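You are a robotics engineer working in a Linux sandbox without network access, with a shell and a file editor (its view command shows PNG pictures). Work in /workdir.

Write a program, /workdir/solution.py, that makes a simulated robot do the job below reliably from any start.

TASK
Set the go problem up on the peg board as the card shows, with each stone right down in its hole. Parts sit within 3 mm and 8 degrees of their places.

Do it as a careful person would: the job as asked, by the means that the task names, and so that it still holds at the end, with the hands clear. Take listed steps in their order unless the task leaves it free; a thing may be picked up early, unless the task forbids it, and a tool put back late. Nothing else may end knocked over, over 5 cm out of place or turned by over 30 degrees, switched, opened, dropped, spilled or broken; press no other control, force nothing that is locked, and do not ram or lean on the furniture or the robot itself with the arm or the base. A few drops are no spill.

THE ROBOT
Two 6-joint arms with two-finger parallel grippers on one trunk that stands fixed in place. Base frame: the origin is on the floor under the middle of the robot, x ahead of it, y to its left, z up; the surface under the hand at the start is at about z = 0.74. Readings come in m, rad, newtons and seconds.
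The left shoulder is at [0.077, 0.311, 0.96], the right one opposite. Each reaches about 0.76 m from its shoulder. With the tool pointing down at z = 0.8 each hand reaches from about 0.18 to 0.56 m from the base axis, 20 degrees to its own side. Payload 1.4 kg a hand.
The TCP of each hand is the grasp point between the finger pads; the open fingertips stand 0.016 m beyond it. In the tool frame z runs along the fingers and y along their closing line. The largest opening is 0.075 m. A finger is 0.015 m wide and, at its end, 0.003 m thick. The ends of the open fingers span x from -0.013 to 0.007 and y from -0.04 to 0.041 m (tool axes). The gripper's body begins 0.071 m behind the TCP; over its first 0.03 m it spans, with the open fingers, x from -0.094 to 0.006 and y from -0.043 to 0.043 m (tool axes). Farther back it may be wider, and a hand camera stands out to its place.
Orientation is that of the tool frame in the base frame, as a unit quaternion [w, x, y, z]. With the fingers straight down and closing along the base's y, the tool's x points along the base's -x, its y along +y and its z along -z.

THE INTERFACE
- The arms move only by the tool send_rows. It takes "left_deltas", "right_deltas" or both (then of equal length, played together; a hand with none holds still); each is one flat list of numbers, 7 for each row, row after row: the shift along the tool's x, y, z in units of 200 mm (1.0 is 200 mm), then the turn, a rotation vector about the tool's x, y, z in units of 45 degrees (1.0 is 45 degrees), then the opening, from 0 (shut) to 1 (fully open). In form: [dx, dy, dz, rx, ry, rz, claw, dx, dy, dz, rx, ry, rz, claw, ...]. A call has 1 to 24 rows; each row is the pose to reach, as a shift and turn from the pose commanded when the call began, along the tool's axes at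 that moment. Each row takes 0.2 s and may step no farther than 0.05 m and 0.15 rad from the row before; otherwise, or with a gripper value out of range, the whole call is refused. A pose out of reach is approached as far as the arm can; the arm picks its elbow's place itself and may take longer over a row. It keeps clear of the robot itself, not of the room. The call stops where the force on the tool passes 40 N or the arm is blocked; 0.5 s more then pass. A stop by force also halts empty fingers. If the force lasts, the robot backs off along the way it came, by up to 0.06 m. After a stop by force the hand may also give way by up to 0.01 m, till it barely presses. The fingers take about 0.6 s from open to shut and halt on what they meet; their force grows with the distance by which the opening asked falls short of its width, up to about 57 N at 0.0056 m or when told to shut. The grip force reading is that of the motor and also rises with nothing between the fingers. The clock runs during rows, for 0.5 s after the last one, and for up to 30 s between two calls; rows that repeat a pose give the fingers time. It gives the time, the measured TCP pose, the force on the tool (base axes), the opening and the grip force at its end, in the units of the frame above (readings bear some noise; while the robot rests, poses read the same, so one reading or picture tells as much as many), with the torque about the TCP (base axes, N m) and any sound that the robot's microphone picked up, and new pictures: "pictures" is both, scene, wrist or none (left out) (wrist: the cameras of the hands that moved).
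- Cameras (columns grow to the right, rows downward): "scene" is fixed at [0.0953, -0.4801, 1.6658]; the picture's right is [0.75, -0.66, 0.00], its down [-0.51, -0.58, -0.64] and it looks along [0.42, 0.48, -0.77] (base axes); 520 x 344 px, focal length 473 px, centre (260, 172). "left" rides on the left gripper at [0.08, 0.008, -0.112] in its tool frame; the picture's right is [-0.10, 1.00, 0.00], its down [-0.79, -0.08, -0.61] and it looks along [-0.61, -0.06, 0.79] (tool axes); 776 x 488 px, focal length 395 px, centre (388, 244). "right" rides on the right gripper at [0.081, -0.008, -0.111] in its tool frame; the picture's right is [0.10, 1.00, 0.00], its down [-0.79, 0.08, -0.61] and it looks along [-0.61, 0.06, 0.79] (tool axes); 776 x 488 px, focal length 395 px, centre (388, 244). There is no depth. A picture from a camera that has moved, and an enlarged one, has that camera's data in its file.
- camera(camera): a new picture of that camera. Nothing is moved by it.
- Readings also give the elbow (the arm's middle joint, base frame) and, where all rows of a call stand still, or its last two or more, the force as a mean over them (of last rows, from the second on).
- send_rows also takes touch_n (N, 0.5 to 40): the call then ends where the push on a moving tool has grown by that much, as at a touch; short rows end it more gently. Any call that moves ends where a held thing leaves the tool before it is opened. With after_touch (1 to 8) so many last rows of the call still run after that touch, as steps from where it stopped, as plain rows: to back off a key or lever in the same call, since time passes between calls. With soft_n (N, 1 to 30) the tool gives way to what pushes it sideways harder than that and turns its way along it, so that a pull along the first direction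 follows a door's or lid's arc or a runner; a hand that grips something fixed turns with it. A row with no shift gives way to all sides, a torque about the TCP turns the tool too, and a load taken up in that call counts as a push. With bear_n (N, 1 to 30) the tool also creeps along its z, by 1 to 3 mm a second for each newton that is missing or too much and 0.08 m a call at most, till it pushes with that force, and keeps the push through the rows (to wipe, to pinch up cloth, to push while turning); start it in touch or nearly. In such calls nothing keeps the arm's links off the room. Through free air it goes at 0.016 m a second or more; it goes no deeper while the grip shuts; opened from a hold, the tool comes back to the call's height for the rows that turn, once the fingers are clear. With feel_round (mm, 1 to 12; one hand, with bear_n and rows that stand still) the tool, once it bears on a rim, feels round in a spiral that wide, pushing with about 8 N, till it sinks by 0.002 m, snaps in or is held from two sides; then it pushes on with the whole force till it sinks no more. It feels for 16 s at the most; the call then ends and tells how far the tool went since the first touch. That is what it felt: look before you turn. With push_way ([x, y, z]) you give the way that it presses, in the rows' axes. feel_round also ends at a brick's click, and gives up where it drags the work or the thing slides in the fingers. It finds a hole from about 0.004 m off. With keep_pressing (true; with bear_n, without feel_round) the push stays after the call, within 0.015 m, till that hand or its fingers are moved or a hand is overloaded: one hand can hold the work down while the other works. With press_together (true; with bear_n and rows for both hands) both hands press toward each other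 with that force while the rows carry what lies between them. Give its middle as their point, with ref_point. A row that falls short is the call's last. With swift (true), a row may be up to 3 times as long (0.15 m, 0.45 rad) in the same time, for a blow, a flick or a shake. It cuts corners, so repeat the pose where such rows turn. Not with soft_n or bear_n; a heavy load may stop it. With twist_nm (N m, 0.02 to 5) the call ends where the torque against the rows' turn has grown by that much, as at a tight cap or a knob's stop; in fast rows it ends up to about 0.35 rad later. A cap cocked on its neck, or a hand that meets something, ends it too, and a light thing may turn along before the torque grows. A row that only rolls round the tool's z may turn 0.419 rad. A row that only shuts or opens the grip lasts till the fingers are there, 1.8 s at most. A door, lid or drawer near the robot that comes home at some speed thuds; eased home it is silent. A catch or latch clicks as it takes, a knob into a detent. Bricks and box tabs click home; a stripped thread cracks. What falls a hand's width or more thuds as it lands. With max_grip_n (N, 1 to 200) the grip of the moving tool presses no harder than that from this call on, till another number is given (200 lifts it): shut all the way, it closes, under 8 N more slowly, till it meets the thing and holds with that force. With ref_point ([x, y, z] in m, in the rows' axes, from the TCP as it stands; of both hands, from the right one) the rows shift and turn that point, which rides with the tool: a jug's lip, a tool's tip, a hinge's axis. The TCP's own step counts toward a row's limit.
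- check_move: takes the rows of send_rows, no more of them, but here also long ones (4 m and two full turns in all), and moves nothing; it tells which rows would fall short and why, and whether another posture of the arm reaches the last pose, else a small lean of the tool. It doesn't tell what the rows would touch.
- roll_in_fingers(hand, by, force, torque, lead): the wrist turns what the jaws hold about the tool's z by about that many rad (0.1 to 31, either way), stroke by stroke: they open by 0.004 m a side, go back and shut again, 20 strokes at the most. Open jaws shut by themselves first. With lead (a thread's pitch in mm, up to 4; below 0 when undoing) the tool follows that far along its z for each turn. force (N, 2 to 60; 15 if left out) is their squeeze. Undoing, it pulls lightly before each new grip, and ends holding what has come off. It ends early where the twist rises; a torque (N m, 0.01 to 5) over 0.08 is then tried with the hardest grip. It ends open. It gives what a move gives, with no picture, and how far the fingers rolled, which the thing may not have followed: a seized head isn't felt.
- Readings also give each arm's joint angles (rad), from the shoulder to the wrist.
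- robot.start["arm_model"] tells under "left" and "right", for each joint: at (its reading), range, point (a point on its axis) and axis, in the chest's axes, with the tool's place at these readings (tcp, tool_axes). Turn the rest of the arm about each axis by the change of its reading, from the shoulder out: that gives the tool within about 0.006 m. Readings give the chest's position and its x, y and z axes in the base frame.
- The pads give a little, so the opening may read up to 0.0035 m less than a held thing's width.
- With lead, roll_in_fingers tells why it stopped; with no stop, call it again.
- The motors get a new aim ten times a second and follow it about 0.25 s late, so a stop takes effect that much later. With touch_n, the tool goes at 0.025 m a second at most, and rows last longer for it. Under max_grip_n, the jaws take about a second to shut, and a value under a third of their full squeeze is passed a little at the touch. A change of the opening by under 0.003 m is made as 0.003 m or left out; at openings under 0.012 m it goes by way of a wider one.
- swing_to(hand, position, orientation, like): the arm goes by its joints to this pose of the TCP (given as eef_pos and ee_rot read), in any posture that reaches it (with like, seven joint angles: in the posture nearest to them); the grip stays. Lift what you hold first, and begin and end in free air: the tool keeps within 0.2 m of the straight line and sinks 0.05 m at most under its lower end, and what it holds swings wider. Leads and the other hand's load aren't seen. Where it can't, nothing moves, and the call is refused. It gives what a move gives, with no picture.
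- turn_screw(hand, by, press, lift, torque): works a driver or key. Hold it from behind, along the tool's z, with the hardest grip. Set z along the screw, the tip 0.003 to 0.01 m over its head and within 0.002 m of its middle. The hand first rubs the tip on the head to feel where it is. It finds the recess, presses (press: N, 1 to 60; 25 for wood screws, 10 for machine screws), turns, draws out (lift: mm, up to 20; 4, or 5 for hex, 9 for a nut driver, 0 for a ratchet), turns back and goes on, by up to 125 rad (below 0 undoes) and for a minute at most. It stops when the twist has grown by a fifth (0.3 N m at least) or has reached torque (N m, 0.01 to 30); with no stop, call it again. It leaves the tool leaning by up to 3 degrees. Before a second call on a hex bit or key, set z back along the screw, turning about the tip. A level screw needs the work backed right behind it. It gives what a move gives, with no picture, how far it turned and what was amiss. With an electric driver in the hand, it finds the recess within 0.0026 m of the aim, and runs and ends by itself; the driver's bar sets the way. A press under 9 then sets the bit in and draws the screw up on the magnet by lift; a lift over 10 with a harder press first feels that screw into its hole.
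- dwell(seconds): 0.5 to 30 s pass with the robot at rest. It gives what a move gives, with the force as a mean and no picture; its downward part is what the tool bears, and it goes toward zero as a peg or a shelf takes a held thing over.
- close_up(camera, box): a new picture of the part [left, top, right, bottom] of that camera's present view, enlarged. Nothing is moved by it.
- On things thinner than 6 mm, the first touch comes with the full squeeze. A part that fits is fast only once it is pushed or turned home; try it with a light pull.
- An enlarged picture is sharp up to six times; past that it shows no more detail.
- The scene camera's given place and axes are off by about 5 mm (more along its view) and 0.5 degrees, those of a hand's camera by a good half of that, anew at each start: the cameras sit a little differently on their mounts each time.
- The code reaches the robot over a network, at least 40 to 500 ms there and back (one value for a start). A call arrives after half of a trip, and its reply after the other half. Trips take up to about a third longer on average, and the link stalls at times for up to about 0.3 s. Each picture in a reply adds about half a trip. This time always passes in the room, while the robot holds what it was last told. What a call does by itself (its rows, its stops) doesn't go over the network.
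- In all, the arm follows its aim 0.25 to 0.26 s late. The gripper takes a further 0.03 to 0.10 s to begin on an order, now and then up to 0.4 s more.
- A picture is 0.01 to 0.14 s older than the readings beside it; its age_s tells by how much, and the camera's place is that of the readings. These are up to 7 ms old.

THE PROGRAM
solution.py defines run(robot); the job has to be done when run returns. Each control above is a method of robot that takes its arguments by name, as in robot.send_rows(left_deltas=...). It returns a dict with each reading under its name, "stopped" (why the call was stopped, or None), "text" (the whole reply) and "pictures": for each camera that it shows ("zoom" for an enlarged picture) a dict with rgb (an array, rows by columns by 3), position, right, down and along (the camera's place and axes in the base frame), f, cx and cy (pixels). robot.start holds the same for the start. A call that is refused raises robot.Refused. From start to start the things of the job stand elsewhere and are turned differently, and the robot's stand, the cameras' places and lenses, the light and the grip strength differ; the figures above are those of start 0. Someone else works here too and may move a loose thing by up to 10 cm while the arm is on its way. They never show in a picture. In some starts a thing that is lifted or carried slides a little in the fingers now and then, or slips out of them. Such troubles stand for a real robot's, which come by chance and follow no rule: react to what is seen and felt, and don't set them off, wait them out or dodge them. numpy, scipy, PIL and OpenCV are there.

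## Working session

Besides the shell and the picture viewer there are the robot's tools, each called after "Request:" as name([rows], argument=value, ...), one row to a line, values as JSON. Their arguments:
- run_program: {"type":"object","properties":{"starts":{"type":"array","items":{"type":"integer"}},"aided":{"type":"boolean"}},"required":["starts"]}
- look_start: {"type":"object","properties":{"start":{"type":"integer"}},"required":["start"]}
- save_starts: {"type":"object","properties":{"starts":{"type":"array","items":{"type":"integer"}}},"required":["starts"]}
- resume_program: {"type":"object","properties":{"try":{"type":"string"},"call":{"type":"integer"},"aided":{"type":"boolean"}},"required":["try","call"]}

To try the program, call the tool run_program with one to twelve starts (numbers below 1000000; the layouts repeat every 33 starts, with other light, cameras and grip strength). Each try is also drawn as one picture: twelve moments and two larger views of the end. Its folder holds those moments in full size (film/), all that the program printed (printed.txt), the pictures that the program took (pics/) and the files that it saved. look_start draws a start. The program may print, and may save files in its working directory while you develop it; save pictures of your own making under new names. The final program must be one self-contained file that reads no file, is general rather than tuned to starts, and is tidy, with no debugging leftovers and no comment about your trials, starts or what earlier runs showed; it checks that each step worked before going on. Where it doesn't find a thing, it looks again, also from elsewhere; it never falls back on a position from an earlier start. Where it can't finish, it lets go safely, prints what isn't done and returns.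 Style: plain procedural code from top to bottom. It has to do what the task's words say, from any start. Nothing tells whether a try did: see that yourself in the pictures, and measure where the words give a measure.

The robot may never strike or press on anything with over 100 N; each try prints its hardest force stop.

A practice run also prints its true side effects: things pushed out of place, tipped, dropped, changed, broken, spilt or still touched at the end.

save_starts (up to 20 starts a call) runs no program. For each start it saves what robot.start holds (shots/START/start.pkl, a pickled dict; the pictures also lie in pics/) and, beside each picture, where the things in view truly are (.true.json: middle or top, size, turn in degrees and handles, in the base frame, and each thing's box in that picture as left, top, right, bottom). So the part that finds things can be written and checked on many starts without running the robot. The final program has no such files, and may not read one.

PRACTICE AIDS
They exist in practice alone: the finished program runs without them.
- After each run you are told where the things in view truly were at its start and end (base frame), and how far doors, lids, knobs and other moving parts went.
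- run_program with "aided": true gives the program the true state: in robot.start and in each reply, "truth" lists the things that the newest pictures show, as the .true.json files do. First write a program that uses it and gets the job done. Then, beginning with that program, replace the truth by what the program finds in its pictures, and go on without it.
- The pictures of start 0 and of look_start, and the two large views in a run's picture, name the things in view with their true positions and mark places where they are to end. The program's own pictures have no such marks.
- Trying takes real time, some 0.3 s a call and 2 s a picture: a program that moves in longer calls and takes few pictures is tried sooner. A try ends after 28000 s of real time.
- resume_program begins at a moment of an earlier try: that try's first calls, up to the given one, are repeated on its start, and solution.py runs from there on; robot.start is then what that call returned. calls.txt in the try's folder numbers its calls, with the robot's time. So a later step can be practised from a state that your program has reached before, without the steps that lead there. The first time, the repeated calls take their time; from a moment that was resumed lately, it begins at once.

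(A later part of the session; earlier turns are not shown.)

```bash
cd /workdir; cat dev/p2.py
```

```text
# ---------------------------------------------------------------------------------------------- pictures

def project(view, points):
    seen = local(view["pose"], points)
    return seen[..., :2] / np.maximum(seen[..., 2:], 1e-4) * view["f"] + view["centre"]


def rays(view, pixels):
    return np.concatenate([(pixels - view["centre"]) / view["f"], np.ones(pixels.shape[:-1] + (1,))], -1) @ view["pose"][1].T


def at_height(view, pixels, z):
    eye, ray = view["pose"][0], rays(view, pixels)
    return eye + ray * (z - eye[2]) / ray[..., 2:]


def sample(image, pixels, outside=0.0):
    flat = pixels.reshape(-1, 2).astype(np.float32)
    table = np.concatenate([flat, np.zeros((1024 - len(flat) % 1024, 2), np.float32)]).reshape(-1, 1024, 2)
    values = cv2.remap(image, table, None, cv2.INTER_LINEAR, borderMode=cv2.BORDER_CONSTANT, borderValue=(outside,) * 3)
    return values.reshape((-1,) + image.shape[2:])[:len(flat)].reshape(pixels.shape[:-1] + image.shape[2:])


def blurred(image, sigma):
    return cv2.GaussianBlur(image, (0, 0), sigma)


def woodness(rgb):
    return (rgb[..., 0] - rgb[..., 2]) / (rgb[..., 0] + rgb[..., 2] + 12)


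def finger_piece(sections, side, gap):
    return np.array([(x, side * (gap / 2 + y), s[0]) for s in sections for x in s[1:3] for y in s[3:5]])


def paint_hull(mask, view, points, value, grow=0):
    """Fills the picture of a convex body, as far as it lies before the camera."""
    seen = local(view["pose"], points)
    front, back = seen[seen[:, 2] > 0.01], seen[seen[:, 2] <= 0.01]
    cuts = [a + (b - a) * (a[2] - 0.01) / (a[2] - b[2]) for a in front for b in back]
    if len(front):
        pixels = project(view, placed(view["pose"], np.array([*front, *cuts])))
        hull = cv2.convexHull(np.round(np.clip(pixels, -30000, 30000)).astype(np.int32))
        cv2.fillConvexPoly(mask, hull, value)
        cv2.polylines(mask, [hull], True, value, 1 + 2 * int(grow))


def free_mask(arm, lens, shape, gap):
    """Which pixels of the hand's camera the gripper leaves free."""
    own, free = dict(lens, pose=arm["mount"]), np.ones(shape, np.float32)
    doubt = 0.4 * MM if arm["fingertips"] is not None else 7 * MM
    for side in (-1, 1):
        for k in range(len(FINGER) - 1):
            paint_hull(free, own, finger_piece(FINGER[k:k + 2], side, gap), 0, (doubt + k * 0.3 * MM) * own["f"] / 0.14)
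    half = max(gap / 2 + 0.033, 0.056)
    paint_hull(free, own, grid([-0.09, 0.006], [-half, half], [-0.1, -0.056]), 0, (doubt + 2 * MM) * own["f"] / 0.09)
    return free


def lens_of(picture):
    return {"f": picture["f"], "centre": np.array([picture["cx"], picture["cy"]]) - 0.5}


def new_view(arm, picture, pose):
    """A picture with its camera's true pose."""
    rgb = picture["rgb"] * arm["balance"]
    return dict(lens_of(picture), pose=pose, rgb=rgb, light=np.log(rgb.mean(2) + 8), wood=woodness(blurred(rgb, 0.8)),
                free=free_mask(arm, lens_of(picture), rgb.shape[:2], arm["gap"]))


def apart(a, b, point):
    """Whether two poses of the board differ by more than the arms' errors, at a point near it."""
    return np.linalg.norm(placed(a, local(b, point)) - point) > 12 * MM or np.linalg.norm(turn_of(a[1].T @ b[1])) > 3 * DEG


def look(arm):
    """A picture of the hand's camera. Where it shows the board in its known place, that gives the camera's pose."""
    picture = arm["robot"].camera(camera=arm["name"])["pictures"][arm["name"]]
    view = new_view(arm, picture, compose(hand_pose(arm), arm["mount"]))
    view.update(on_board=camera_on_board(view), exact=False)
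    if view["on_board"] is not None:
        view["board"] = compose(view["pose"], inverse(view["on_board"]))
        if WORLD["calibrated"] and not apart(view["board"], WORLD["board"], placed(view["pose"], 0.15 * UP)):
            view.update(pose=compose(WORLD["board"], view["on_board"]), exact=True)
    return view


def close_up(arm, view, point, width):
    """An enlarged picture of the place round a point, about so wide there."""
    rows, columns = view["light"].shape
    half = np.clip(width * view["f"] / local(view["pose"], point)[2], columns / 6, columns) / 2 * np.array([1, rows / columns])
    middle = np.clip(project(view, point), half, [columns, rows] - half)
    box = [int(edge) for edge in (*(middle - half), *(middle + half))]
    picture = arm["robot"].close_up(camera=arm["name"], box=box)["pictures"]["zoom"]
    return dict(new_view(arm, picture, view["pose"]), exact=view["exact"])


def tool_in(arm, view):
    return compose(view["pose"], inverse(arm["mount"]))


# ------------------------------------------------------------------------------------ fitting to pictures

def pose_step(view, pose, points, normals, offsets, weights):
    """Normal equations for a shift and turn of a body whose points are to move by offsets along picture normals."""
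    seen = local(view["pose"], points)
    pull = np.c_[normals, -(normals * seen[:, :2]).sum(1) / seen[:, 2]] * view["f"] / seen[:, 2:] @ view["pose"][1].T
    J = np.c_[pull, np.cross(points - pose[0], pull)]
    return J.T @ (J * weights[:, None]), J.T @ (offsets * weights)


def fit_body(views, pose, measure, spread, reaches, axes=np.eye(3), expected=None):
    """Moves a rigid body till its outline lies on the pictures' edges.

    measure(view, pose, reach) gives points, picture normals, the offsets to the edges found and their weights.
    spread tells how far the shift and turn along the given axes may well differ from the expected pose.
    """
    expected = expected or pose
    frame = np.kron(np.eye(2), axes)
    prior = frame @ np.diag(np.asarray(spread, float) ** -2) @ frame.T
    for reach in reaches:
        A, b = prior.copy(), prior @ np.r_[expected[0] - pose[0], turn_of(expected[1] @ pose[1].T)]
        found = [measure(view, pose, reach) for view in views]
        step = np.zeros(6)
        for softness in (1.0, 0.4, 0.25):
            moved = pose[0] + step[:3], turn(step[3:]) @ pose[1]
            sums = [A, b]
            for view, (points, normals, offsets, weights) in zip(views, found):
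                left = offsets - ((project(view, placed(moved, local(pose, points))) - project(view, points)) * normals).sum(1)
                terms = pose_step(view, pose, points, normals, offsets, weights / (1 + (left / (softness * reach)) ** 2) ** 2)
                sums = [sums[0] + terms[0], sums[1] + terms[1]]
            step = np.linalg.solve(*sums)
        pose = pose[0] + step[:3], turn(step[3:]) @ pose[1]
    return pose


def strongest(response, reach):
    """Where rows of responses, sampled from -reach to reach, peak (nearer peaks preferred), and how high."""
    where = np.linspace(-reach, reach, response.shape[1])
    k = 1 + (response * np.exp(-0.5 * (where / reach) ** 2))[:, 1:-1].argmax(1)
    a, b, c = (response[np.arange(len(k)), k + i] for i in (-1, 0, 1))
    fraction = np.clip(0.5 * (a - c) / np.minimum(a - 2 * b + c, -1e-9), -1, 1)
    return where[k] + fraction * (where[1] - where[0]), np.maximum(b, 0)


def across(image, pixels, normals, reach, span=1.0):
    """How much the image grows along the normals, at places from -reach to reach."""
    line = pixels[:, None] + normals[:, None] * np.linspace(-reach, reach, 2 * int(reach) + 5)[:, None]
    return sample(image, line + span * normals[:, None]) - sample(image, line - span * normals[:, None])


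def hull_outline(view, corners, spacing):
    """Points along the outline of a convex body, with their outward normals in the picture."""
    pixels = project(view, corners)
    ring = cv2.convexHull(pixels.astype(np.float32), returnPoints=False).ravel()
    points, normals = [], []
    for i, j in zip(ring, np.roll(ring, -1)):
        count = int(np.linalg.norm(corners[j] - corners[i]) / spacing) + 1
        points.append(corners[i] + (corners[j] - corners[i]) * ((np.arange(count) + 0.5) / count)[:, None])
        normal = unit((pixels[j] - pixels[i])[::-1] * [1, -1])
        normals.append(np.tile(normal * np.sign(normal @ (pixels[i] - pixels.mean(0))), (count, 1)))
    return np.concatenate(points), np.concatenate(normals)


# --------------------------------------------------------------------------------------------- the board

def dark_spots(view):
    """Dark spots of a hole's size on wood, as places in the board's plane, the clearest first."""
    xs, ys = np.arange(0.2, 0.85, MM), np.arange(-0.5, 0.5, MM)
    places = grid(xs, ys, [BOARD_Z]).reshape(len(xs), len(ys), 3)
    pixels = project(view, places)
    light = sample(view["light"], pixels, float(view["light"].mean()))
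    on_wood = cv2.blur((sample(view["wood"], pixels) > WOODEN).astype(np.float32), (21, 21)) > 0.5
    depth = blurred(light, 7) - blurred(light, 3)
    peaks = (depth == cv2.dilate(depth, np.ones((11, 11)))) & (depth > 0.07) & on_wood & (sample(view["free"], pixels) > 0.9)
    peaks &= depth > 0.3 * np.median(np.sort(np.r_[0, depth[peaks]])[-15:])
    return places[peaks][np.argsort(-depth[peaks]), :2]


def largest_lattice(spots, headings):
    """The largest set of spots on a square lattice of the board's pitch: their lattice numbers and indices."""
    tree, nodes = cKDTree(spots), grid(range(-8, 10), range(-8, 10))
    best = np.zeros((0, 2)), np.zeros(0, int)
    for heading, seed in grid(headings, range(min(len(spots), 50))):
        numbers = grid([0, 1], [0, 1])
        miss, index = tree.query(spots[int(seed)] + PITCH * numbers @ about(2, heading)[:2, :2].T)
        if seed in best[1] or miss.max() > 0.4 * PITCH:
            continue
        for reach in (2, 3, 4, 5, 7, 10):
            H = None
            if len(numbers) >= 9 and np.ptp(numbers, axis=0).min() >= 2:
                H = cv2.findHomography(numbers, spots[index])[0]
            if H is None:
                H = np.r_[np.linalg.lstsq(np.c_[numbers, np.ones(len(index))], spots[index], rcond=None)[0].T, [[0, 0, 1]]]
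            near = nodes[np.abs(nodes - 0.5).max(1) < reach]
            miss, index = tree.query(cv2.perspectiveTransform(near[None], H)[0])
            numbers, index = near[miss < 3.5 * MM], index[miss < 3.5 * MM]
            if len(index) < 4:
                break
        if len(index) > max(len(best[1]), 3):
            steps = np.linalg.lstsq(np.c_[numbers, np.ones(len(index))], spots[index], rcond=None)[0][:2]
            if np.abs(np.log(np.linalg.svd(steps)[1] / PITCH + 1e-9)).max() < 0.3:
                best = numbers, index
    return best


def fit_camera(view, points, pixels):
    """The view with its camera moved so that the points show at the pixels, and the misses that remain."""
    def moved(x):
        return dict(view, pose=(view["pose"][0] + x[:3], turn(x[3:]) @ view["pose"][1]))
    fit = least_squares(lambda x: (project(moved(x), points) - pixels).ravel(), np.zeros(6), loss="soft_l1", f_scale=0.3)
    return moved(fit.x), np.linalg.norm(fit.fun.reshape(-1, 2), axis=1)


def ring_centres(view, nodes):
    """The centres of the printed rings near the nodes, and which of them show whole."""
    angles = (np.arange(4)[:, None] * 90 + [22, 37, 53, 68]).ravel() * DEG
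    spokes = np.c_[np.cos(angles), np.sin(angles), 0 * angles]
    radii = RING_RADIUS + np.arange(-1.6, 4.3, 0.2) * MM
    light = np.exp(sample(view["light"], project(view, nodes[:, None, None] + spokes[:, None] * radii[:, None])))
    outside = light[..., -5:].mean(-1)
    rise = np.maximum(np.diff(light), 0) ** 2 + 1e-9
    edges = (rise * (radii[1:] + radii[:-1]) / 2).sum(-1) / rise.sum(-1)
    A = np.c_[spokes[:, :2], np.ones(len(spokes))]
    circles = edges @ np.linalg.pinv(A).T
    whole = ((edges - circles @ A.T).std(1) < 0.4 * MM) & (outside.min(1) > 0.7 * outside.max(1))
    whole &= ((light.min(-1) / outside).max(1) < 0.85) & (np.abs(circles[:, 2] - RING_RADIUS) < 0.9 * MM)
    return nodes + np.c_[circles[:, :2], np.zeros(len(nodes))], whole


def camera_on_board(view):
    """The camera's pose in the board's frame (origin in the middle hole, x along the numbers), or None."""
    board = WORLD["board"]
    spots = dark_spots(view)
    if len(spots) < 10:
        return None
    heading = 0.0 if board is None else np.arctan2(board[1][1, 0], board[1][0, 0])
    numbers, index = largest_lattice(spots, heading + np.array([0, 25, -25]) * DEG)
    if len(index) < 10:
        return None
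    nodes, spots = np.c_[numbers * PITCH, np.zeros(len(index))], np.c_[spots[index], np.full(len(index), BOARD_Z)]
    seen = fit_camera(dict(view, pose=(view["pose"][0] - (spots - nodes).mean(0), view["pose"][1])), nodes, project(view, spots))[0]
    nodes = grid(range(-10, 11), range(-10, 11), [0]) * PITCH
    eye = seen["pose"][0]
    visible = (eye[2] / ((nodes - eye) ** 2).sum(1) > 1.3) & (sample(view["free"], project(seen, nodes)) > 0.9)
    for _ in range(2):
        centres, whole = ring_centres(seen, nodes)
        whole &= visible
        if whole.sum() < 6 or np.linalg.svd(nodes[whole] - nodes[whole].mean(0))[1][1] < PITCH:
            return None
        seen, misses = fit_camera(seen, nodes[whole], project(seen, centres[whole]))
    if np.median(misses) > 0.5:
        return None
    # Which 9 by 9 nodes are the board: those that take in all the holes, with nothing but wood between and round them.
    cells = project(seen, nodes + [PITCH / 2, PITCH / 2, 0])
    bare = (sample(view["wood"], cells) < WOODEN) & (sample(view["free"], cells) > 0.9)
    holes, gaps = (cv2.filter2D(mask.reshape(21, 21) * 1.0, -1, np.ones((size, size)), borderType=cv2.BORDER_CONSTANT).ravel()
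                   for mask, size in ((whole, 9), (bare, 10)))
    score = 5 * holes - gaps
    second, first = np.argsort(score)[-2:]
    if board is not None:
        known = np.linalg.norm(nodes - placed(seen["pose"], local(view["pose"], board[0])), axis=1).argmin()
        if score[known] > score[first] - 2.5:
            return seen["pose"][0] - nodes[known], seen["pose"][1]
    return (seen["pose"][0] - nodes[first], seen["pose"][1]) if score[first] > score[second] + 2.5 else None


def move_board(seen):
    """Takes the board to be where it was seen, with the stones in its holes."""
    WORLD["board"] = np.r_[seen[0][:2], BOARD_Z], about(2, np.arctan2(seen[1][1, 0], seen[1][0, 0]))
    for stone in WORLD["stones"]:
        if stone["hole"]:
            stone["pose"] = hole_place(stone["hole"]) + SEATED * UP, np.eye(3)


def hole_place(hole):
    """The mouth of the hole (column, row), both counted from 0 at A1."""
    return placed(WORLD["board"], np.array([hole[1] - 4, 4 - hole[0], 0]) * PITCH)


def hole_name(hole):
    return "ABCDEFGHJ"[hole[0]] + str(hole[1] + 1)


# ------------------------------------------------------------------------------------------- calibration

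def balance_colours(arm, view):
    """Sets the camera's colour gains so that the board shows in its own colour."""
    pixels = project(dict(view, pose=view["on_board"]), grid(np.arange(-3.5, 4), np.arange(-3.5, 4), [0]) * PITCH)
    colours = sample(view["rgb"], pixels[sample(view["free"], pixels) > 0.9]) + 1
    arm["balance"] = (arm["balance"] * BOARD_COLOUR / np.median(colours / colours[:, 1:2], axis=0)).astype(np.float32)


def fit_arms():
    """Fits the joints' errors, the cameras' mounts and the board's pose to all sightings. Returns the worst misfit."""
    arms = [arm for arm in ARMS.values() if arm["sightings"]]
    for arm in arms:
        arm["lag"] = np.mean([read - aim for aim, read, _ in arm["sightings"]], axis=0)
    spread = np.r_[np.array([1.5, 1, 1, 3, 3, 3]) * DEG, [1 * MM] * 3, [4 * MM] * 3, [0.35 * DEG] * 3]

    def misfit(x):
        WORLD["board"] = board = np.array([x[0], x[1], BOARD_Z]), about(2, x[2])
        misses, priors = [], [x[3:]]
        for arm, errors in zip(arms, x[3:].reshape(len(arms), -1) * spread):
            arm["joint_error"], arm["base_error"] = errors[:6], errors[6:9]
            arm["mount"] = mount = arm["given_mount"][0] + errors[9:12], turn(errors[12:]) @ arm["given_mount"][1]
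            for _, read, on_board in arm["sightings"]:
                model, seen = compose(true_pose(arm, read - arm["lag"]), mount), compose(board, on_board)
                misses += [(model[0] - seen[0]) / MM, turn_of(model[1] @ seen[1].T) / (0.2 * DEG)]
            if arm["fingertips"] is not None:
                priors.append((placed(mount, arm["fingertips"]) - FINGER[0, 0] * UP) / (0.05 * MM))
        return np.concatenate(priors + misses)

    start = np.r_[WORLD["board"][0][:2], turn_of(WORLD["board"][1])[2], np.zeros(len(arms) * len(spread))]
    misses = misfit(least_squares(misfit, start, x_scale="jac").x)
    return np.abs(misses).max()


def find_fingertips(arm, view):
    """Finds the point between the open fingertips in the camera's frame."""
    tool = tool_in(arm, view)
    tips = placed(tool, FINGER[0, 0] * UP)
    zoom = close_up(arm, view, tips, 0.11)
    image = blurred(zoom["light"], 1.2)

    def measure(view, pose, reach):
        outlines = [hull_outline(view, placed(pose, finger_piece(FINGER[:4], side, arm["gap"]) - FINGER[0, 0] * UP), 0.3 * MM)
                    for side in (-1, 1)]
        points, normals = (np.concatenate(part) for part in zip(*outlines))
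        near_tip = local(pose, points)[:, 2] > -15 * MM
        points, normals = points[near_tip], normals[near_tip]
        offsets, contrast = strongest(across(image, project(view, points), normals, reach), reach)
        return points, normals, offsets, np.minimum(contrast / 0.15, 1)

    pose = fit_body([zoom], (tips, tool[1]), measure, [5 * MM] * 3 + [0.1 * DEG] * 3, (30, 20, 12, 8, 5, 4))
    _, _, offsets, weights = measure(zoom, pose, 5)
    if np.mean(weights * (np.abs(offsets) < 2.5)) > 0.6:
        arm["fingertips"] = local(zoom["pose"], pose[0])
```

```bash
cd /workdir; cat dev/p3.py
```

```text
# ---------------------------------------------------------------------------------------------- the card

def card_lines(view, pose, reach):
    """The offsets from the card's grid lines to the dark lines in the picture."""
    along = grid(np.arange(-3.5, 4), range(-4, 5), [0]) * CARD_PITCH
    points = placed(pose, np.r_[along, along[:, [1, 0, 2]]])
    ways = np.repeat(pose[1].T[:2], len(along), axis=0)
    pixels = project(view, points)
    normals = unit(project(view, points + MM * ways) - pixels)[:, ::-1] * [1, -1]
    line = pixels[:, None] + normals[:, None] * np.linspace(-reach, reach, 2 * int(reach) + 5)[:, None]
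    left, middle, right = (sample(blurred(view["light"], 1.0), line + k * normals[:, None]) for k in (-4, 0, 4))
    offsets, depth = strongest(np.minimum(left, right) - middle, reach)
    return points, normals, offsets, np.minimum(depth / 0.06, 1) * sample(view["free"], pixels)


def read_card(arm, view):
    """Finds the card behind the board. Returns the colour, or None, of each point of its diagram that shows."""
    rim = np.array([(a, b, 0) for t in np.linspace(-0.85, 0.85, 9) for a, b in ((1, t), (t, 1), (t, -1))])
    places = WORLD["board"][0] * [1, 1, 0] + grid(np.arange(0.12, 0.45, 0.008), np.arange(-0.15, 0.25, 0.005), [CARD_Z])
    wood, best = blurred(view["wood"], 1.5), (0.03, None)
    for heading in np.arange(-18, 19, 3) * DEG:
        R = about(2, heading) @ about(1, -CARD_SLOPE)
        inner, outer = (sample(wood, project(view, places[:, None] + rim @ R.T * (CARD_PANEL + k * MM))) for k in (-5, 5))
        score = np.clip(inner - outer, -0.15, 0.15).mean(1)
        best = max(best, (score.max(), (places[score.argmax()], R)), key=lambda entry: entry[0])
    if best[1] is None:
        return {}
    zoom = close_up(arm, view, best[1][0], 0.62)
    scale = zoom["f"] * MM / local(zoom["pose"], best[1][0])[2]
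    pose = fit_body([zoom], best[1], card_lines, [20 * MM] * 3 + [3 * DEG] * 3, np.array([10, 8, 5, 3, 2]) * scale)
    points, _, offsets, weights = card_lines(zoom, pose, 4)
    missing = sample(zoom["free"], project(zoom, points)) - weights * (np.abs(offsets) < 2)
    if missing.reshape(2, 8, 9).sum(1).max() > 4 or weights.mean() < 0.5:
        return {}
    WORLD["card"] = pose
    nodes = grid(range(-4, 5), range(-4, 5), [0])
    discs, cells = (project(zoom, placed(pose, (nodes[:, None] + grid([-k, k], [-k, k], [0])) * CARD_PITCH)) for k in (0.16, 0.5))
    shown = sample(zoom["free"], cells).min(1) > 0.9
    light, wood = (np.median(sample(blurred(zoom[key], 2), discs), 1) - np.median(sample(blurred(zoom[key], 2), cells), 1)
                   for key in ("light", "wood"))
    kinds = {"black": light < -0.6, "white": (light > 0) & (wood < -0.12), None: (np.abs(light) < 0.3) & (np.abs(wood) < 0.08)}
    return {(int(4 - y), int(x + 4)): kind for kind, fits in kinds.items() for x, y, _ in nodes[fits & shown]}


# --------------------------------------------------------------------------------------------- the racks

def solids():
    """The boxes of the robot's stand, the board, the card and the racks, each with its pose."""
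    bodies = [((np.zeros(3), np.eye(3)), STAND_BOXES), (WORLD["board"], BOARD_BOXES), (WORLD["card"], CARD_BOXES)]
    bodies += [(rack, RACK_BOXES) for rack in WORLD["racks"]]
    return [(pose, box) for pose, boxes in bodies if pose is not None for box in boxes]


def unblocked(eyes, points):
    """Which lines of sight pass all solids."""
    clear = np.ones(len(points), bool)
    for pose, box in solids():
        t = (box[:, None] - local(pose, points)) / ((eyes - points) @ pose[1] + 1e-9)
        clear &= np.maximum(t.min(0).max(-1), 0.005) > np.minimum(t.max(0).min(-1), 1)
    return clear


def in_sight(view, points):
    return (sample(view["free"], project(view, points)) > 0.9) & unblocked(view["pose"][0], points)


def level(points):
    """The height of what a stone would lie on at these places."""
    z = np.full(len(points), TABLE_Z)
    for pose, box in [(WORLD["board"], BOARD_BOXES[0])] + [(rack, RACK_BOXES[0]) for rack in WORLD["racks"]]:
        z[(np.abs(local(pose, points)[:, :2]) < box[1, :2]).all(1)] = pose[0][2]
    return z


def rack_edges(view, pose, reach):
    """The offsets from a rack's outline to where the wood ends in the picture."""
    corners = [placed(pose, box_corners(box)) for box in RACK_BOXES]
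    outlines = [hull_outline(view, part, 4 * MM) for part in corners]
    points, normals = (np.concatenate(part) for part in zip(*outlines))
    pixels = project(view, points)
    covered = 1 - view["free"]
    for part in corners + [placed(WORLD["board"], box_corners(BOARD_BOXES[0]))]:
        paint_hull(covered, view, part, 1)
    offsets, contrast = strongest(-across(view["wood"], pixels, normals, reach, 1.5), reach)
    clear = (sample(covered, pixels + 3 * normals, 1.0) < 0.1) & (sample(view["free"], pixels) > 0.9)
    return points, normals, offsets, np.minimum(contrast / 0.12, 1) * clear


def find_racks(views):
    """The poses of the racks that the views show."""
    WORLD["racks"] = []
    xs, ys = np.arange(0.18, 0.8, 2 * MM), np.arange(-0.6, 0.6, 2 * MM)
    places = grid(xs, ys, [RACK_Z])
    votes = np.zeros(len(places))
    for view in views:
        steep = np.flatnonzero(unit(view["pose"][0] - places)[:, 2] > 0.5)
        seen = steep[in_sight(view, places[steep] - 3 * MM * UP)]
        votes[seen] += np.where(sample(view["wood"], project(view, places[seen])) > WOODEN, 1, -1)
    mask = cv2.morphologyEx((votes > 0).astype(np.uint8).reshape(len(xs), len(ys)), cv2.MORPH_OPEN, np.ones((3, 3)))
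    count, labels = cv2.connectedComponents(mask)
    racks = []
    for label in range(1, count):
        middle, sides, angle = cv2.minAreaRect((places[labels.ravel() == label, :2] / MM).astype(np.float32))
        if 150 < max(sides) < 230 and 70 < min(sides) < 130:
            pose = np.r_[np.array(middle) * MM, RACK_Z], about(2, (angle + 90 * (sides[1] > sides[0])) * DEG)
            near = [view for view in views if np.linalg.norm(view["pose"][0] - pose[0]) < 0.45]
            racks.append(fit_body(near, pose, rack_edges, [10 * MM, 10 * MM, 1e-6, 1e-6, 1e-6, 5 * DEG], (12, 8, 5, 4)))
    return racks


# -------------------------------------------------------------------------------------------- the stones

def with_axis(centre, axis):
    """A stone's pose; its z runs from the peg to the head."""
    side = unit(np.cross(UP, axis) + [0, 1e-6, 0])
    return centre, np.array([np.cross(side, axis), side, axis]).T


def tilt_of(pose):
    return np.arccos(np.clip(pose[1][2, 2], -1, 1))


def resting_height(tilt):
    """How high a stone's middle is over what it lies on."""
    profile = np.r_[HEAD, PEG]
    return (profile[:, 0] * np.sin(tilt) - profile[:, 1] * np.cos(tilt)).max()


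def profile_edges(profile, eye, spacing):
    """The visible edges of a convex body of revolution, in its own frame: points, tangents and weights."""
    distance, bearing = np.hypot(eye[0], eye[1]), np.arctan2(eye[1], eye[0])
    steps = np.diff(profile, axis=0)
    normals = unit(steps[:, ::-1] * [1, -1])
    # A band of the surface faces the eye where the cosine of the angle round the axis is above its limit.
    limits = ((normals * profile[:-1]).sum(1) - normals[:, 1] * eye[2]) / np.maximum(normals[:, 0] * distance, 1e-9)
    edges = []
    for k, (radius, height) in enumerate(profile[1:-1], 1):
        count = int(2 * np.pi * radius / spacing)
        for angle in (np.arange(count) + 0.5) * 2 * np.pi / count:
            facing = int(np.cos(angle) > limits[k - 1]) + int(np.cos(angle) > limits[k])
            sharp = normals[k - 1] @ normals[k] < 0.8
            if facing == 1 or facing == 2 and sharp:
                edges.append((radius, height, angle, 0, 0, 1, 1 if facing == 1 else 0.2))
    for k in np.flatnonzero(np.abs(limits) < 1):
        count = int(np.linalg.norm(steps[k]) * distance / np.linalg.norm(eye) / spacing + 0.5)
        edges += [(*(profile[k] + steps[k] * (i + 0.5) / count), side * np.arccos(limits[k]), *steps[k], 0, 1)
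                  for i in range(count) for side in (-1, 1)]
    radius, height, angle, outward, upward, around, weights = np.array(edges).reshape(-1, 7).T
    cos, sin = np.cos(angle + bearing), np.sin(angle + bearing)
    return np.c_[radius * cos, radius * sin, height], unit(np.c_[outward * cos - around * sin, outward * sin + around * cos, upward]), weights


def stone_outline(view, pose, spacing):
    """The points on a stone's edges that the camera sees, their normals in the picture and their weights."""
    eye, parts = local(pose, view["pose"][0]), []
    for profile, other in ((HEAD, PEG), (PEG, HEAD)):
        points, tangents, weights = profile_edges(profile, eye, spacing)
        toward = points[:, None] + unit(eye - points)[:, None] * np.arange(0.5, 20, 0.7)[:, None] * MM
        wall = other[other[:, 0] > 0]
        hidden = (np.hypot(toward[..., 0], toward[..., 1]) < np.interp(toward[..., 2], wall[:, 1], wall[:, 0], 0, 0)).any(1)
        parts.append(np.c_[points, tangents, weights][~hidden])
    parts = np.concatenate(parts)
    points = placed(pose, parts[:, :3])
    normals = unit(project(view, points + 0.1 * MM * parts[:, 3:6] @ pose[1].T) - project(view, points))[:, ::-1] * [1, -1]
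    return points, normals, parts[:, 6] * in_sight(view, points)


def edge_strength(view, pixels, normals):
    """How clearly, from 0 to 1, the picture has an edge with these normals at these pixels."""
    if "slopes" not in view:
        sigma = np.clip(view["f"] / 1100, 0.7, 1.5)
        both = blurred(view["rgb"] @ np.float32([[1 / 3, 1], [1 / 3, 0], [1 / 3, -1]]), sigma)
        brightness = blurred(both[..., 0], 7 * sigma)[..., None] + 8
        view["slopes"] = np.dstack(np.gradient(both, axis=(1, 0))) * np.float32(2.5 * np.hypot(sigma, 0.8)) / brightness
    slopes = sample(view["slopes"], pixels)
    x, y = slopes[..., :2], slopes[..., 2:]
    normal, running = (np.linalg.norm(a * x + b * y, axis=-1) for a, b in
                         ((normals[..., :1], normals[..., 1:]), (normals[..., 1:], -normals[..., :1])))
    clear = np.maximum(normal - 1.5 * running, 0)
    return clear / (clear + 0.07)


def stone_edges(view, pose, reach):
    """The offsets from a stone's outline to the edges in the picture."""
    points, normals, weights = stone_outline(view, pose, 0.7 * MM)
    line = project(view, points)[:, None] + normals[:, None] * np.linspace(-reach, reach, 2 * int(reach) + 5)[:, None]
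    strength = edge_strength(view, line, normals[:, None])
    offsets, peak = strongest((strength / (1 - strength)) ** 0.7, reach)
    return points, normals, offsets, weights * np.minimum(peak, 1.5) ** 2 / 2


def stone_match(view, pose):
    """How much of a stone's outline lies on edges, less a share for all that should, and how much should."""
    points, normals, weights = stone_outline(view, pose, 0.7 * MM)
    slack = max(0.15 * MM * pixels_per_metre(view, pose[0]), 0.5)
    line = project(view, points)[:, None] + normals[:, None] * np.array([-slack, 0, slack])[:, None]
    return weights @ (edge_strength(view, line, normals[:, None]).max(1) - 0.3), weights.sum()


def pixels_per_metre(view, point):
    return view["f"] / local(view["pose"], point)[2]


def slide_outline(view, pose, reach):
    """Slides a stone across the line of sight to where its outline fits roughly. Returns the fit and the new middle."""
    scale = pixels_per_metre(view, pose[0]) * 0.5 * MM
    if "patch" not in view or np.abs((project(view, pose[0]) - view["patch"][0]) / scale - 80).max() > 30:
        corner = project(view, pose[0]) - 80 * scale
        pixels = corner + grid(range(320), range(320)).reshape(320, 320, 2) * scale / 2
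        ways = np.arange(8) * np.pi / 8
        maps = [edge_strength(view, pixels, np.array([np.cos(way), np.sin(way)])) for way in ways]
        view["patch"] = corner, scale, np.array([blurred(cv2.dilate(m.astype(np.float32), np.ones((5, 5))), 2)[::2, ::2] for m in maps])
    corner, scale, maps = view["patch"]
    points, normals, weights = stone_outline(view, pose, 1.5 * MM)
    shifts = grid(*[range(-int(reach / 0.5 / MM), int(reach / 0.5 / MM) + 1)] * 2).astype(int)
    cells = np.clip(np.round((project(view, points) - corner) / scale).astype(int)[:, None] + shifts, 0, 159)
    ways = np.round(np.arctan2(normals[:, 1], normals[:, 0]) * 8 / np.pi).astype(int) % 8
    fits = weights @ (maps[ways[:, None], cells[..., 0], cells[..., 1]] - 0.35)
    ray = rays(view, project(view, pose[0]) + shifts[fits.argmax()] * scale)
    return fits.max(), view["pose"][0] + ray * local(view["pose"], pose[0])[2]


def fit_stone(view, pose, shift, twist, slack, expected=None):
    """Fits a stone to one view, from within about the slack. It may well be off by that shift and twist."""
    reaches = np.maximum(np.array([1, 0.7, 0.5, 0.35, 0.3]) * slack * pixels_per_metre(view, pose[0]), 1.5)
    return fit_body([view], pose, stone_edges, [*np.broadcast_to(shift, 3), twist, twist, twist], reaches, expected=expected)


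def all_axes(count):
    heights, angles = 1 - 2 * np.arange(count) / (count - 1), np.arange(count) * np.pi * (3 - 5 ** 0.5)
    return np.c_[np.sqrt(1 - heights ** 2) * np.cos(angles), np.sqrt(1 - heights ** 2) * np.sin(angles), heights]


def shifted(view, by):
    return dict(view, pose=(view["pose"][0] + by, view["pose"][1]))


def all_holes():
    """The mouths of the holes in the board and the racks, and for those of the board their column and row."""
    holes = [(column, row) for column in range(9) for row in range(9)]
    mouths = [hole_place(hole) for hole in holes] + [mouth for rack in WORLD["racks"] for mouth in placed(rack, RACK_HOLES)]
    return np.array(mouths), holes + [None] * (len(mouths) - len(holes))


def nearest_hole(place):
    mouths, holes = all_holes()
    k = np.linalg.norm((mouths - place)[:, :2], axis=1).argmin()
    return mouths[k], holes[k]


def colour_of(views, centre):
    """Black or white, by the head's brightness against its surroundings."""
    angles = np.arange(24) * np.pi / 12
    ratios = []
    for view in views:
        circle = np.c_[np.cos(angles), np.sin(angles), 0 * angles] @ view["pose"][1].T * MM
        inside, outside = (np.concatenate([centre + radius * circle for radius in radii]) for radii in ((2, 4, 6), (13, 17)))
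        inside, outside = inside[in_sight(view, inside)], outside[sample(view["free"], project(view, outside)) > 0.9]
        if len(inside) > 30 and len(outside) > 8:
            ratios.append(np.median(sample(view["light"], project(view, inside))) - np.median(sample(view["light"], project(view, outside))))
    return None if not ratios else "black" if np.median(ratios) < -0.35 else "white"


def resting_stone(views, place):
    """How a stone near the place lies, from several close views. Returns its pose and how well it matches."""
    floors = set(level(place + grid([-0.005, 0.005], [-0.005, 0.005], [0])))
    ways = [(axis, floor + resting_height(np.arccos(axis[2]))) for floor in floors for axis in all_axes(260)]
    if max(floors) > TABLE_Z:
        ways += [(axis, max(floors) + height * MM) for axis in all_axes(260)[:8] for height in (5, 9, 12)]
    guesses = []
    for axis, height in ways:
        fit, middle = slide_outline(views[0], with_axis(at_height(views[0], project(views[0], place), height), axis), 7 * MM)
        middle = at_height(views[0], project(views[0], middle), height)
        others = [slide_outline(view, with_axis(middle, axis), 3 * MM) for view in views[1:]]
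        guesses.append((fit + sum(other[0] for other in others), axis, [middle] + [other[1] for other in others]))
    results = []
    for _ in range(5):
        _, axis, middles = max(guesses, key=lambda guess: guess[0])
        guesses = [guess for guess in guesses if guess[1] @ axis < np.cos(22 * DEG) or abs(guess[2][0][2] - middles[0][2]) > 13 * MM]
        pose = with_axis(middles[0], axis)
        for slack in (1.5 * MM, 0.8 * MM):
            middles = [fit_stone(view, (middle, pose[1]), 1.5 * MM, 3 * DEG, slack)[0] for view, middle in zip(views, middles)]
            together = [shifted(view, pose[0] - middle) for view, middle in zip(views, middles)]
            reach = slack * pixels_per_metre(views[0], pose[0])
            pose = fit_body(together, pose, stone_edges, [0.1 * MM] * 3 + [10 * DEG] * 3, reach * np.array([1, 0.7, 0.5]))
        fit, size = np.sum([stone_match(view, pose) for view in together], axis=0)
        rests = np.abs(RESTING_TILTS - tilt_of(pose)).min() < 6 * DEG
        results.append((fit + 4 * rests, fit / max(size, 60), with_axis(crossing(views, middles), pose[1][:, 2])))
    _, match, pose = max(results, key=lambda result: result[0])
    return pose, match


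def crossing(views, points):
    """The place that best fits points which each view knows well across its line of sight and less well along it."""
    ways = [unit(point - view["pose"][0]) for view, point in zip(views, points)]
    trust = [np.eye(3) - 0.8 * np.outer(way, way) for way in ways]
    return np.linalg.solve(sum(trust), sum(A @ point for A, point in zip(trust, points)))


def blob_scores(view, places):
    """How much it looks like a stone's head at these places (no wood inside, an edge all round), and which show whole."""
    ray = unit(places - view["pose"][0])
    side = unit(np.cross(ray, view["pose"][1][:, 1]))
    middles = project(view, places)
    a, b = (project(view, places + MM * way) - middles for way in (side, np.cross(ray, side)))
    angles = np.arange(14)[:, None] * np.pi / 7
    spokes = a[:, None] * np.cos(angles) + b[:, None] * np.sin(angles)
    colour = blurred(np.dstack([view["light"], 1.5 * view["wood"], view["free"]]), 0.7)
    rings = np.array([sample(colour, middles[:, None] + radius * spokes) for radius in (4, 6.5, 9, 11.5, 14)])
    steps = np.linalg.norm(np.diff(rings[..., :2], axis=0), axis=-1)
    edges = np.maximum(steps[1:3].max(0) - 0.5 * np.minimum(steps[0], steps[3]), 0)
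    edges = np.sort(edges / (edges + 0.1), axis=1)[:, :10].mean(1)
    return edges * (rings[0, ..., 1].mean(1) < 1.5 * WOODEN), rings[:4, ..., 2].min(axis=(0, 2)) > 0.9


def stone_places(views):
    """Where the views suggest a stone, the clearest first."""
    xs, ys = np.arange(0.18, 0.78, 2 * MM), np.arange(-0.62, 0.62, 2 * MM)
    places = grid(xs, ys, [0])
    floor = level(places)
    places[:, 2] = floor + np.where(floor > TABLE_Z, 8, 13) * MM
    sums, weights = np.zeros((2, len(xs), len(ys)), np.float32)
    for view in views:
        toward = view["pose"][0] - places
        quality = np.clip(toward[:, 2] / (toward ** 2).sum(1) - 1.6, 0, 2)
        seen = np.flatnonzero(quality)
        seen = seen[in_sight(view, places[seen])]
        scores, weight = np.zeros((2, len(places)), np.float32)
        scores[seen], weight[seen] = blob_scores(view, places[seen])
        scores, weight = (scores * weight).reshape(sums.shape), (weight * quality).reshape(sums.shape)
        sums += weight * blurred(cv2.dilate(scores, np.ones((3, 3))), 0.7)
        weights += weight
    scores = sums / (weights + 0.2)
    peaks = np.flatnonzero((scores == cv2.dilate(scores, np.ones((13, 13)))) & (scores > 0.3))
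    return [(places[k], scores.flat[k]) for k in peaks[np.argsort(-scores.flat[peaks])]]
```

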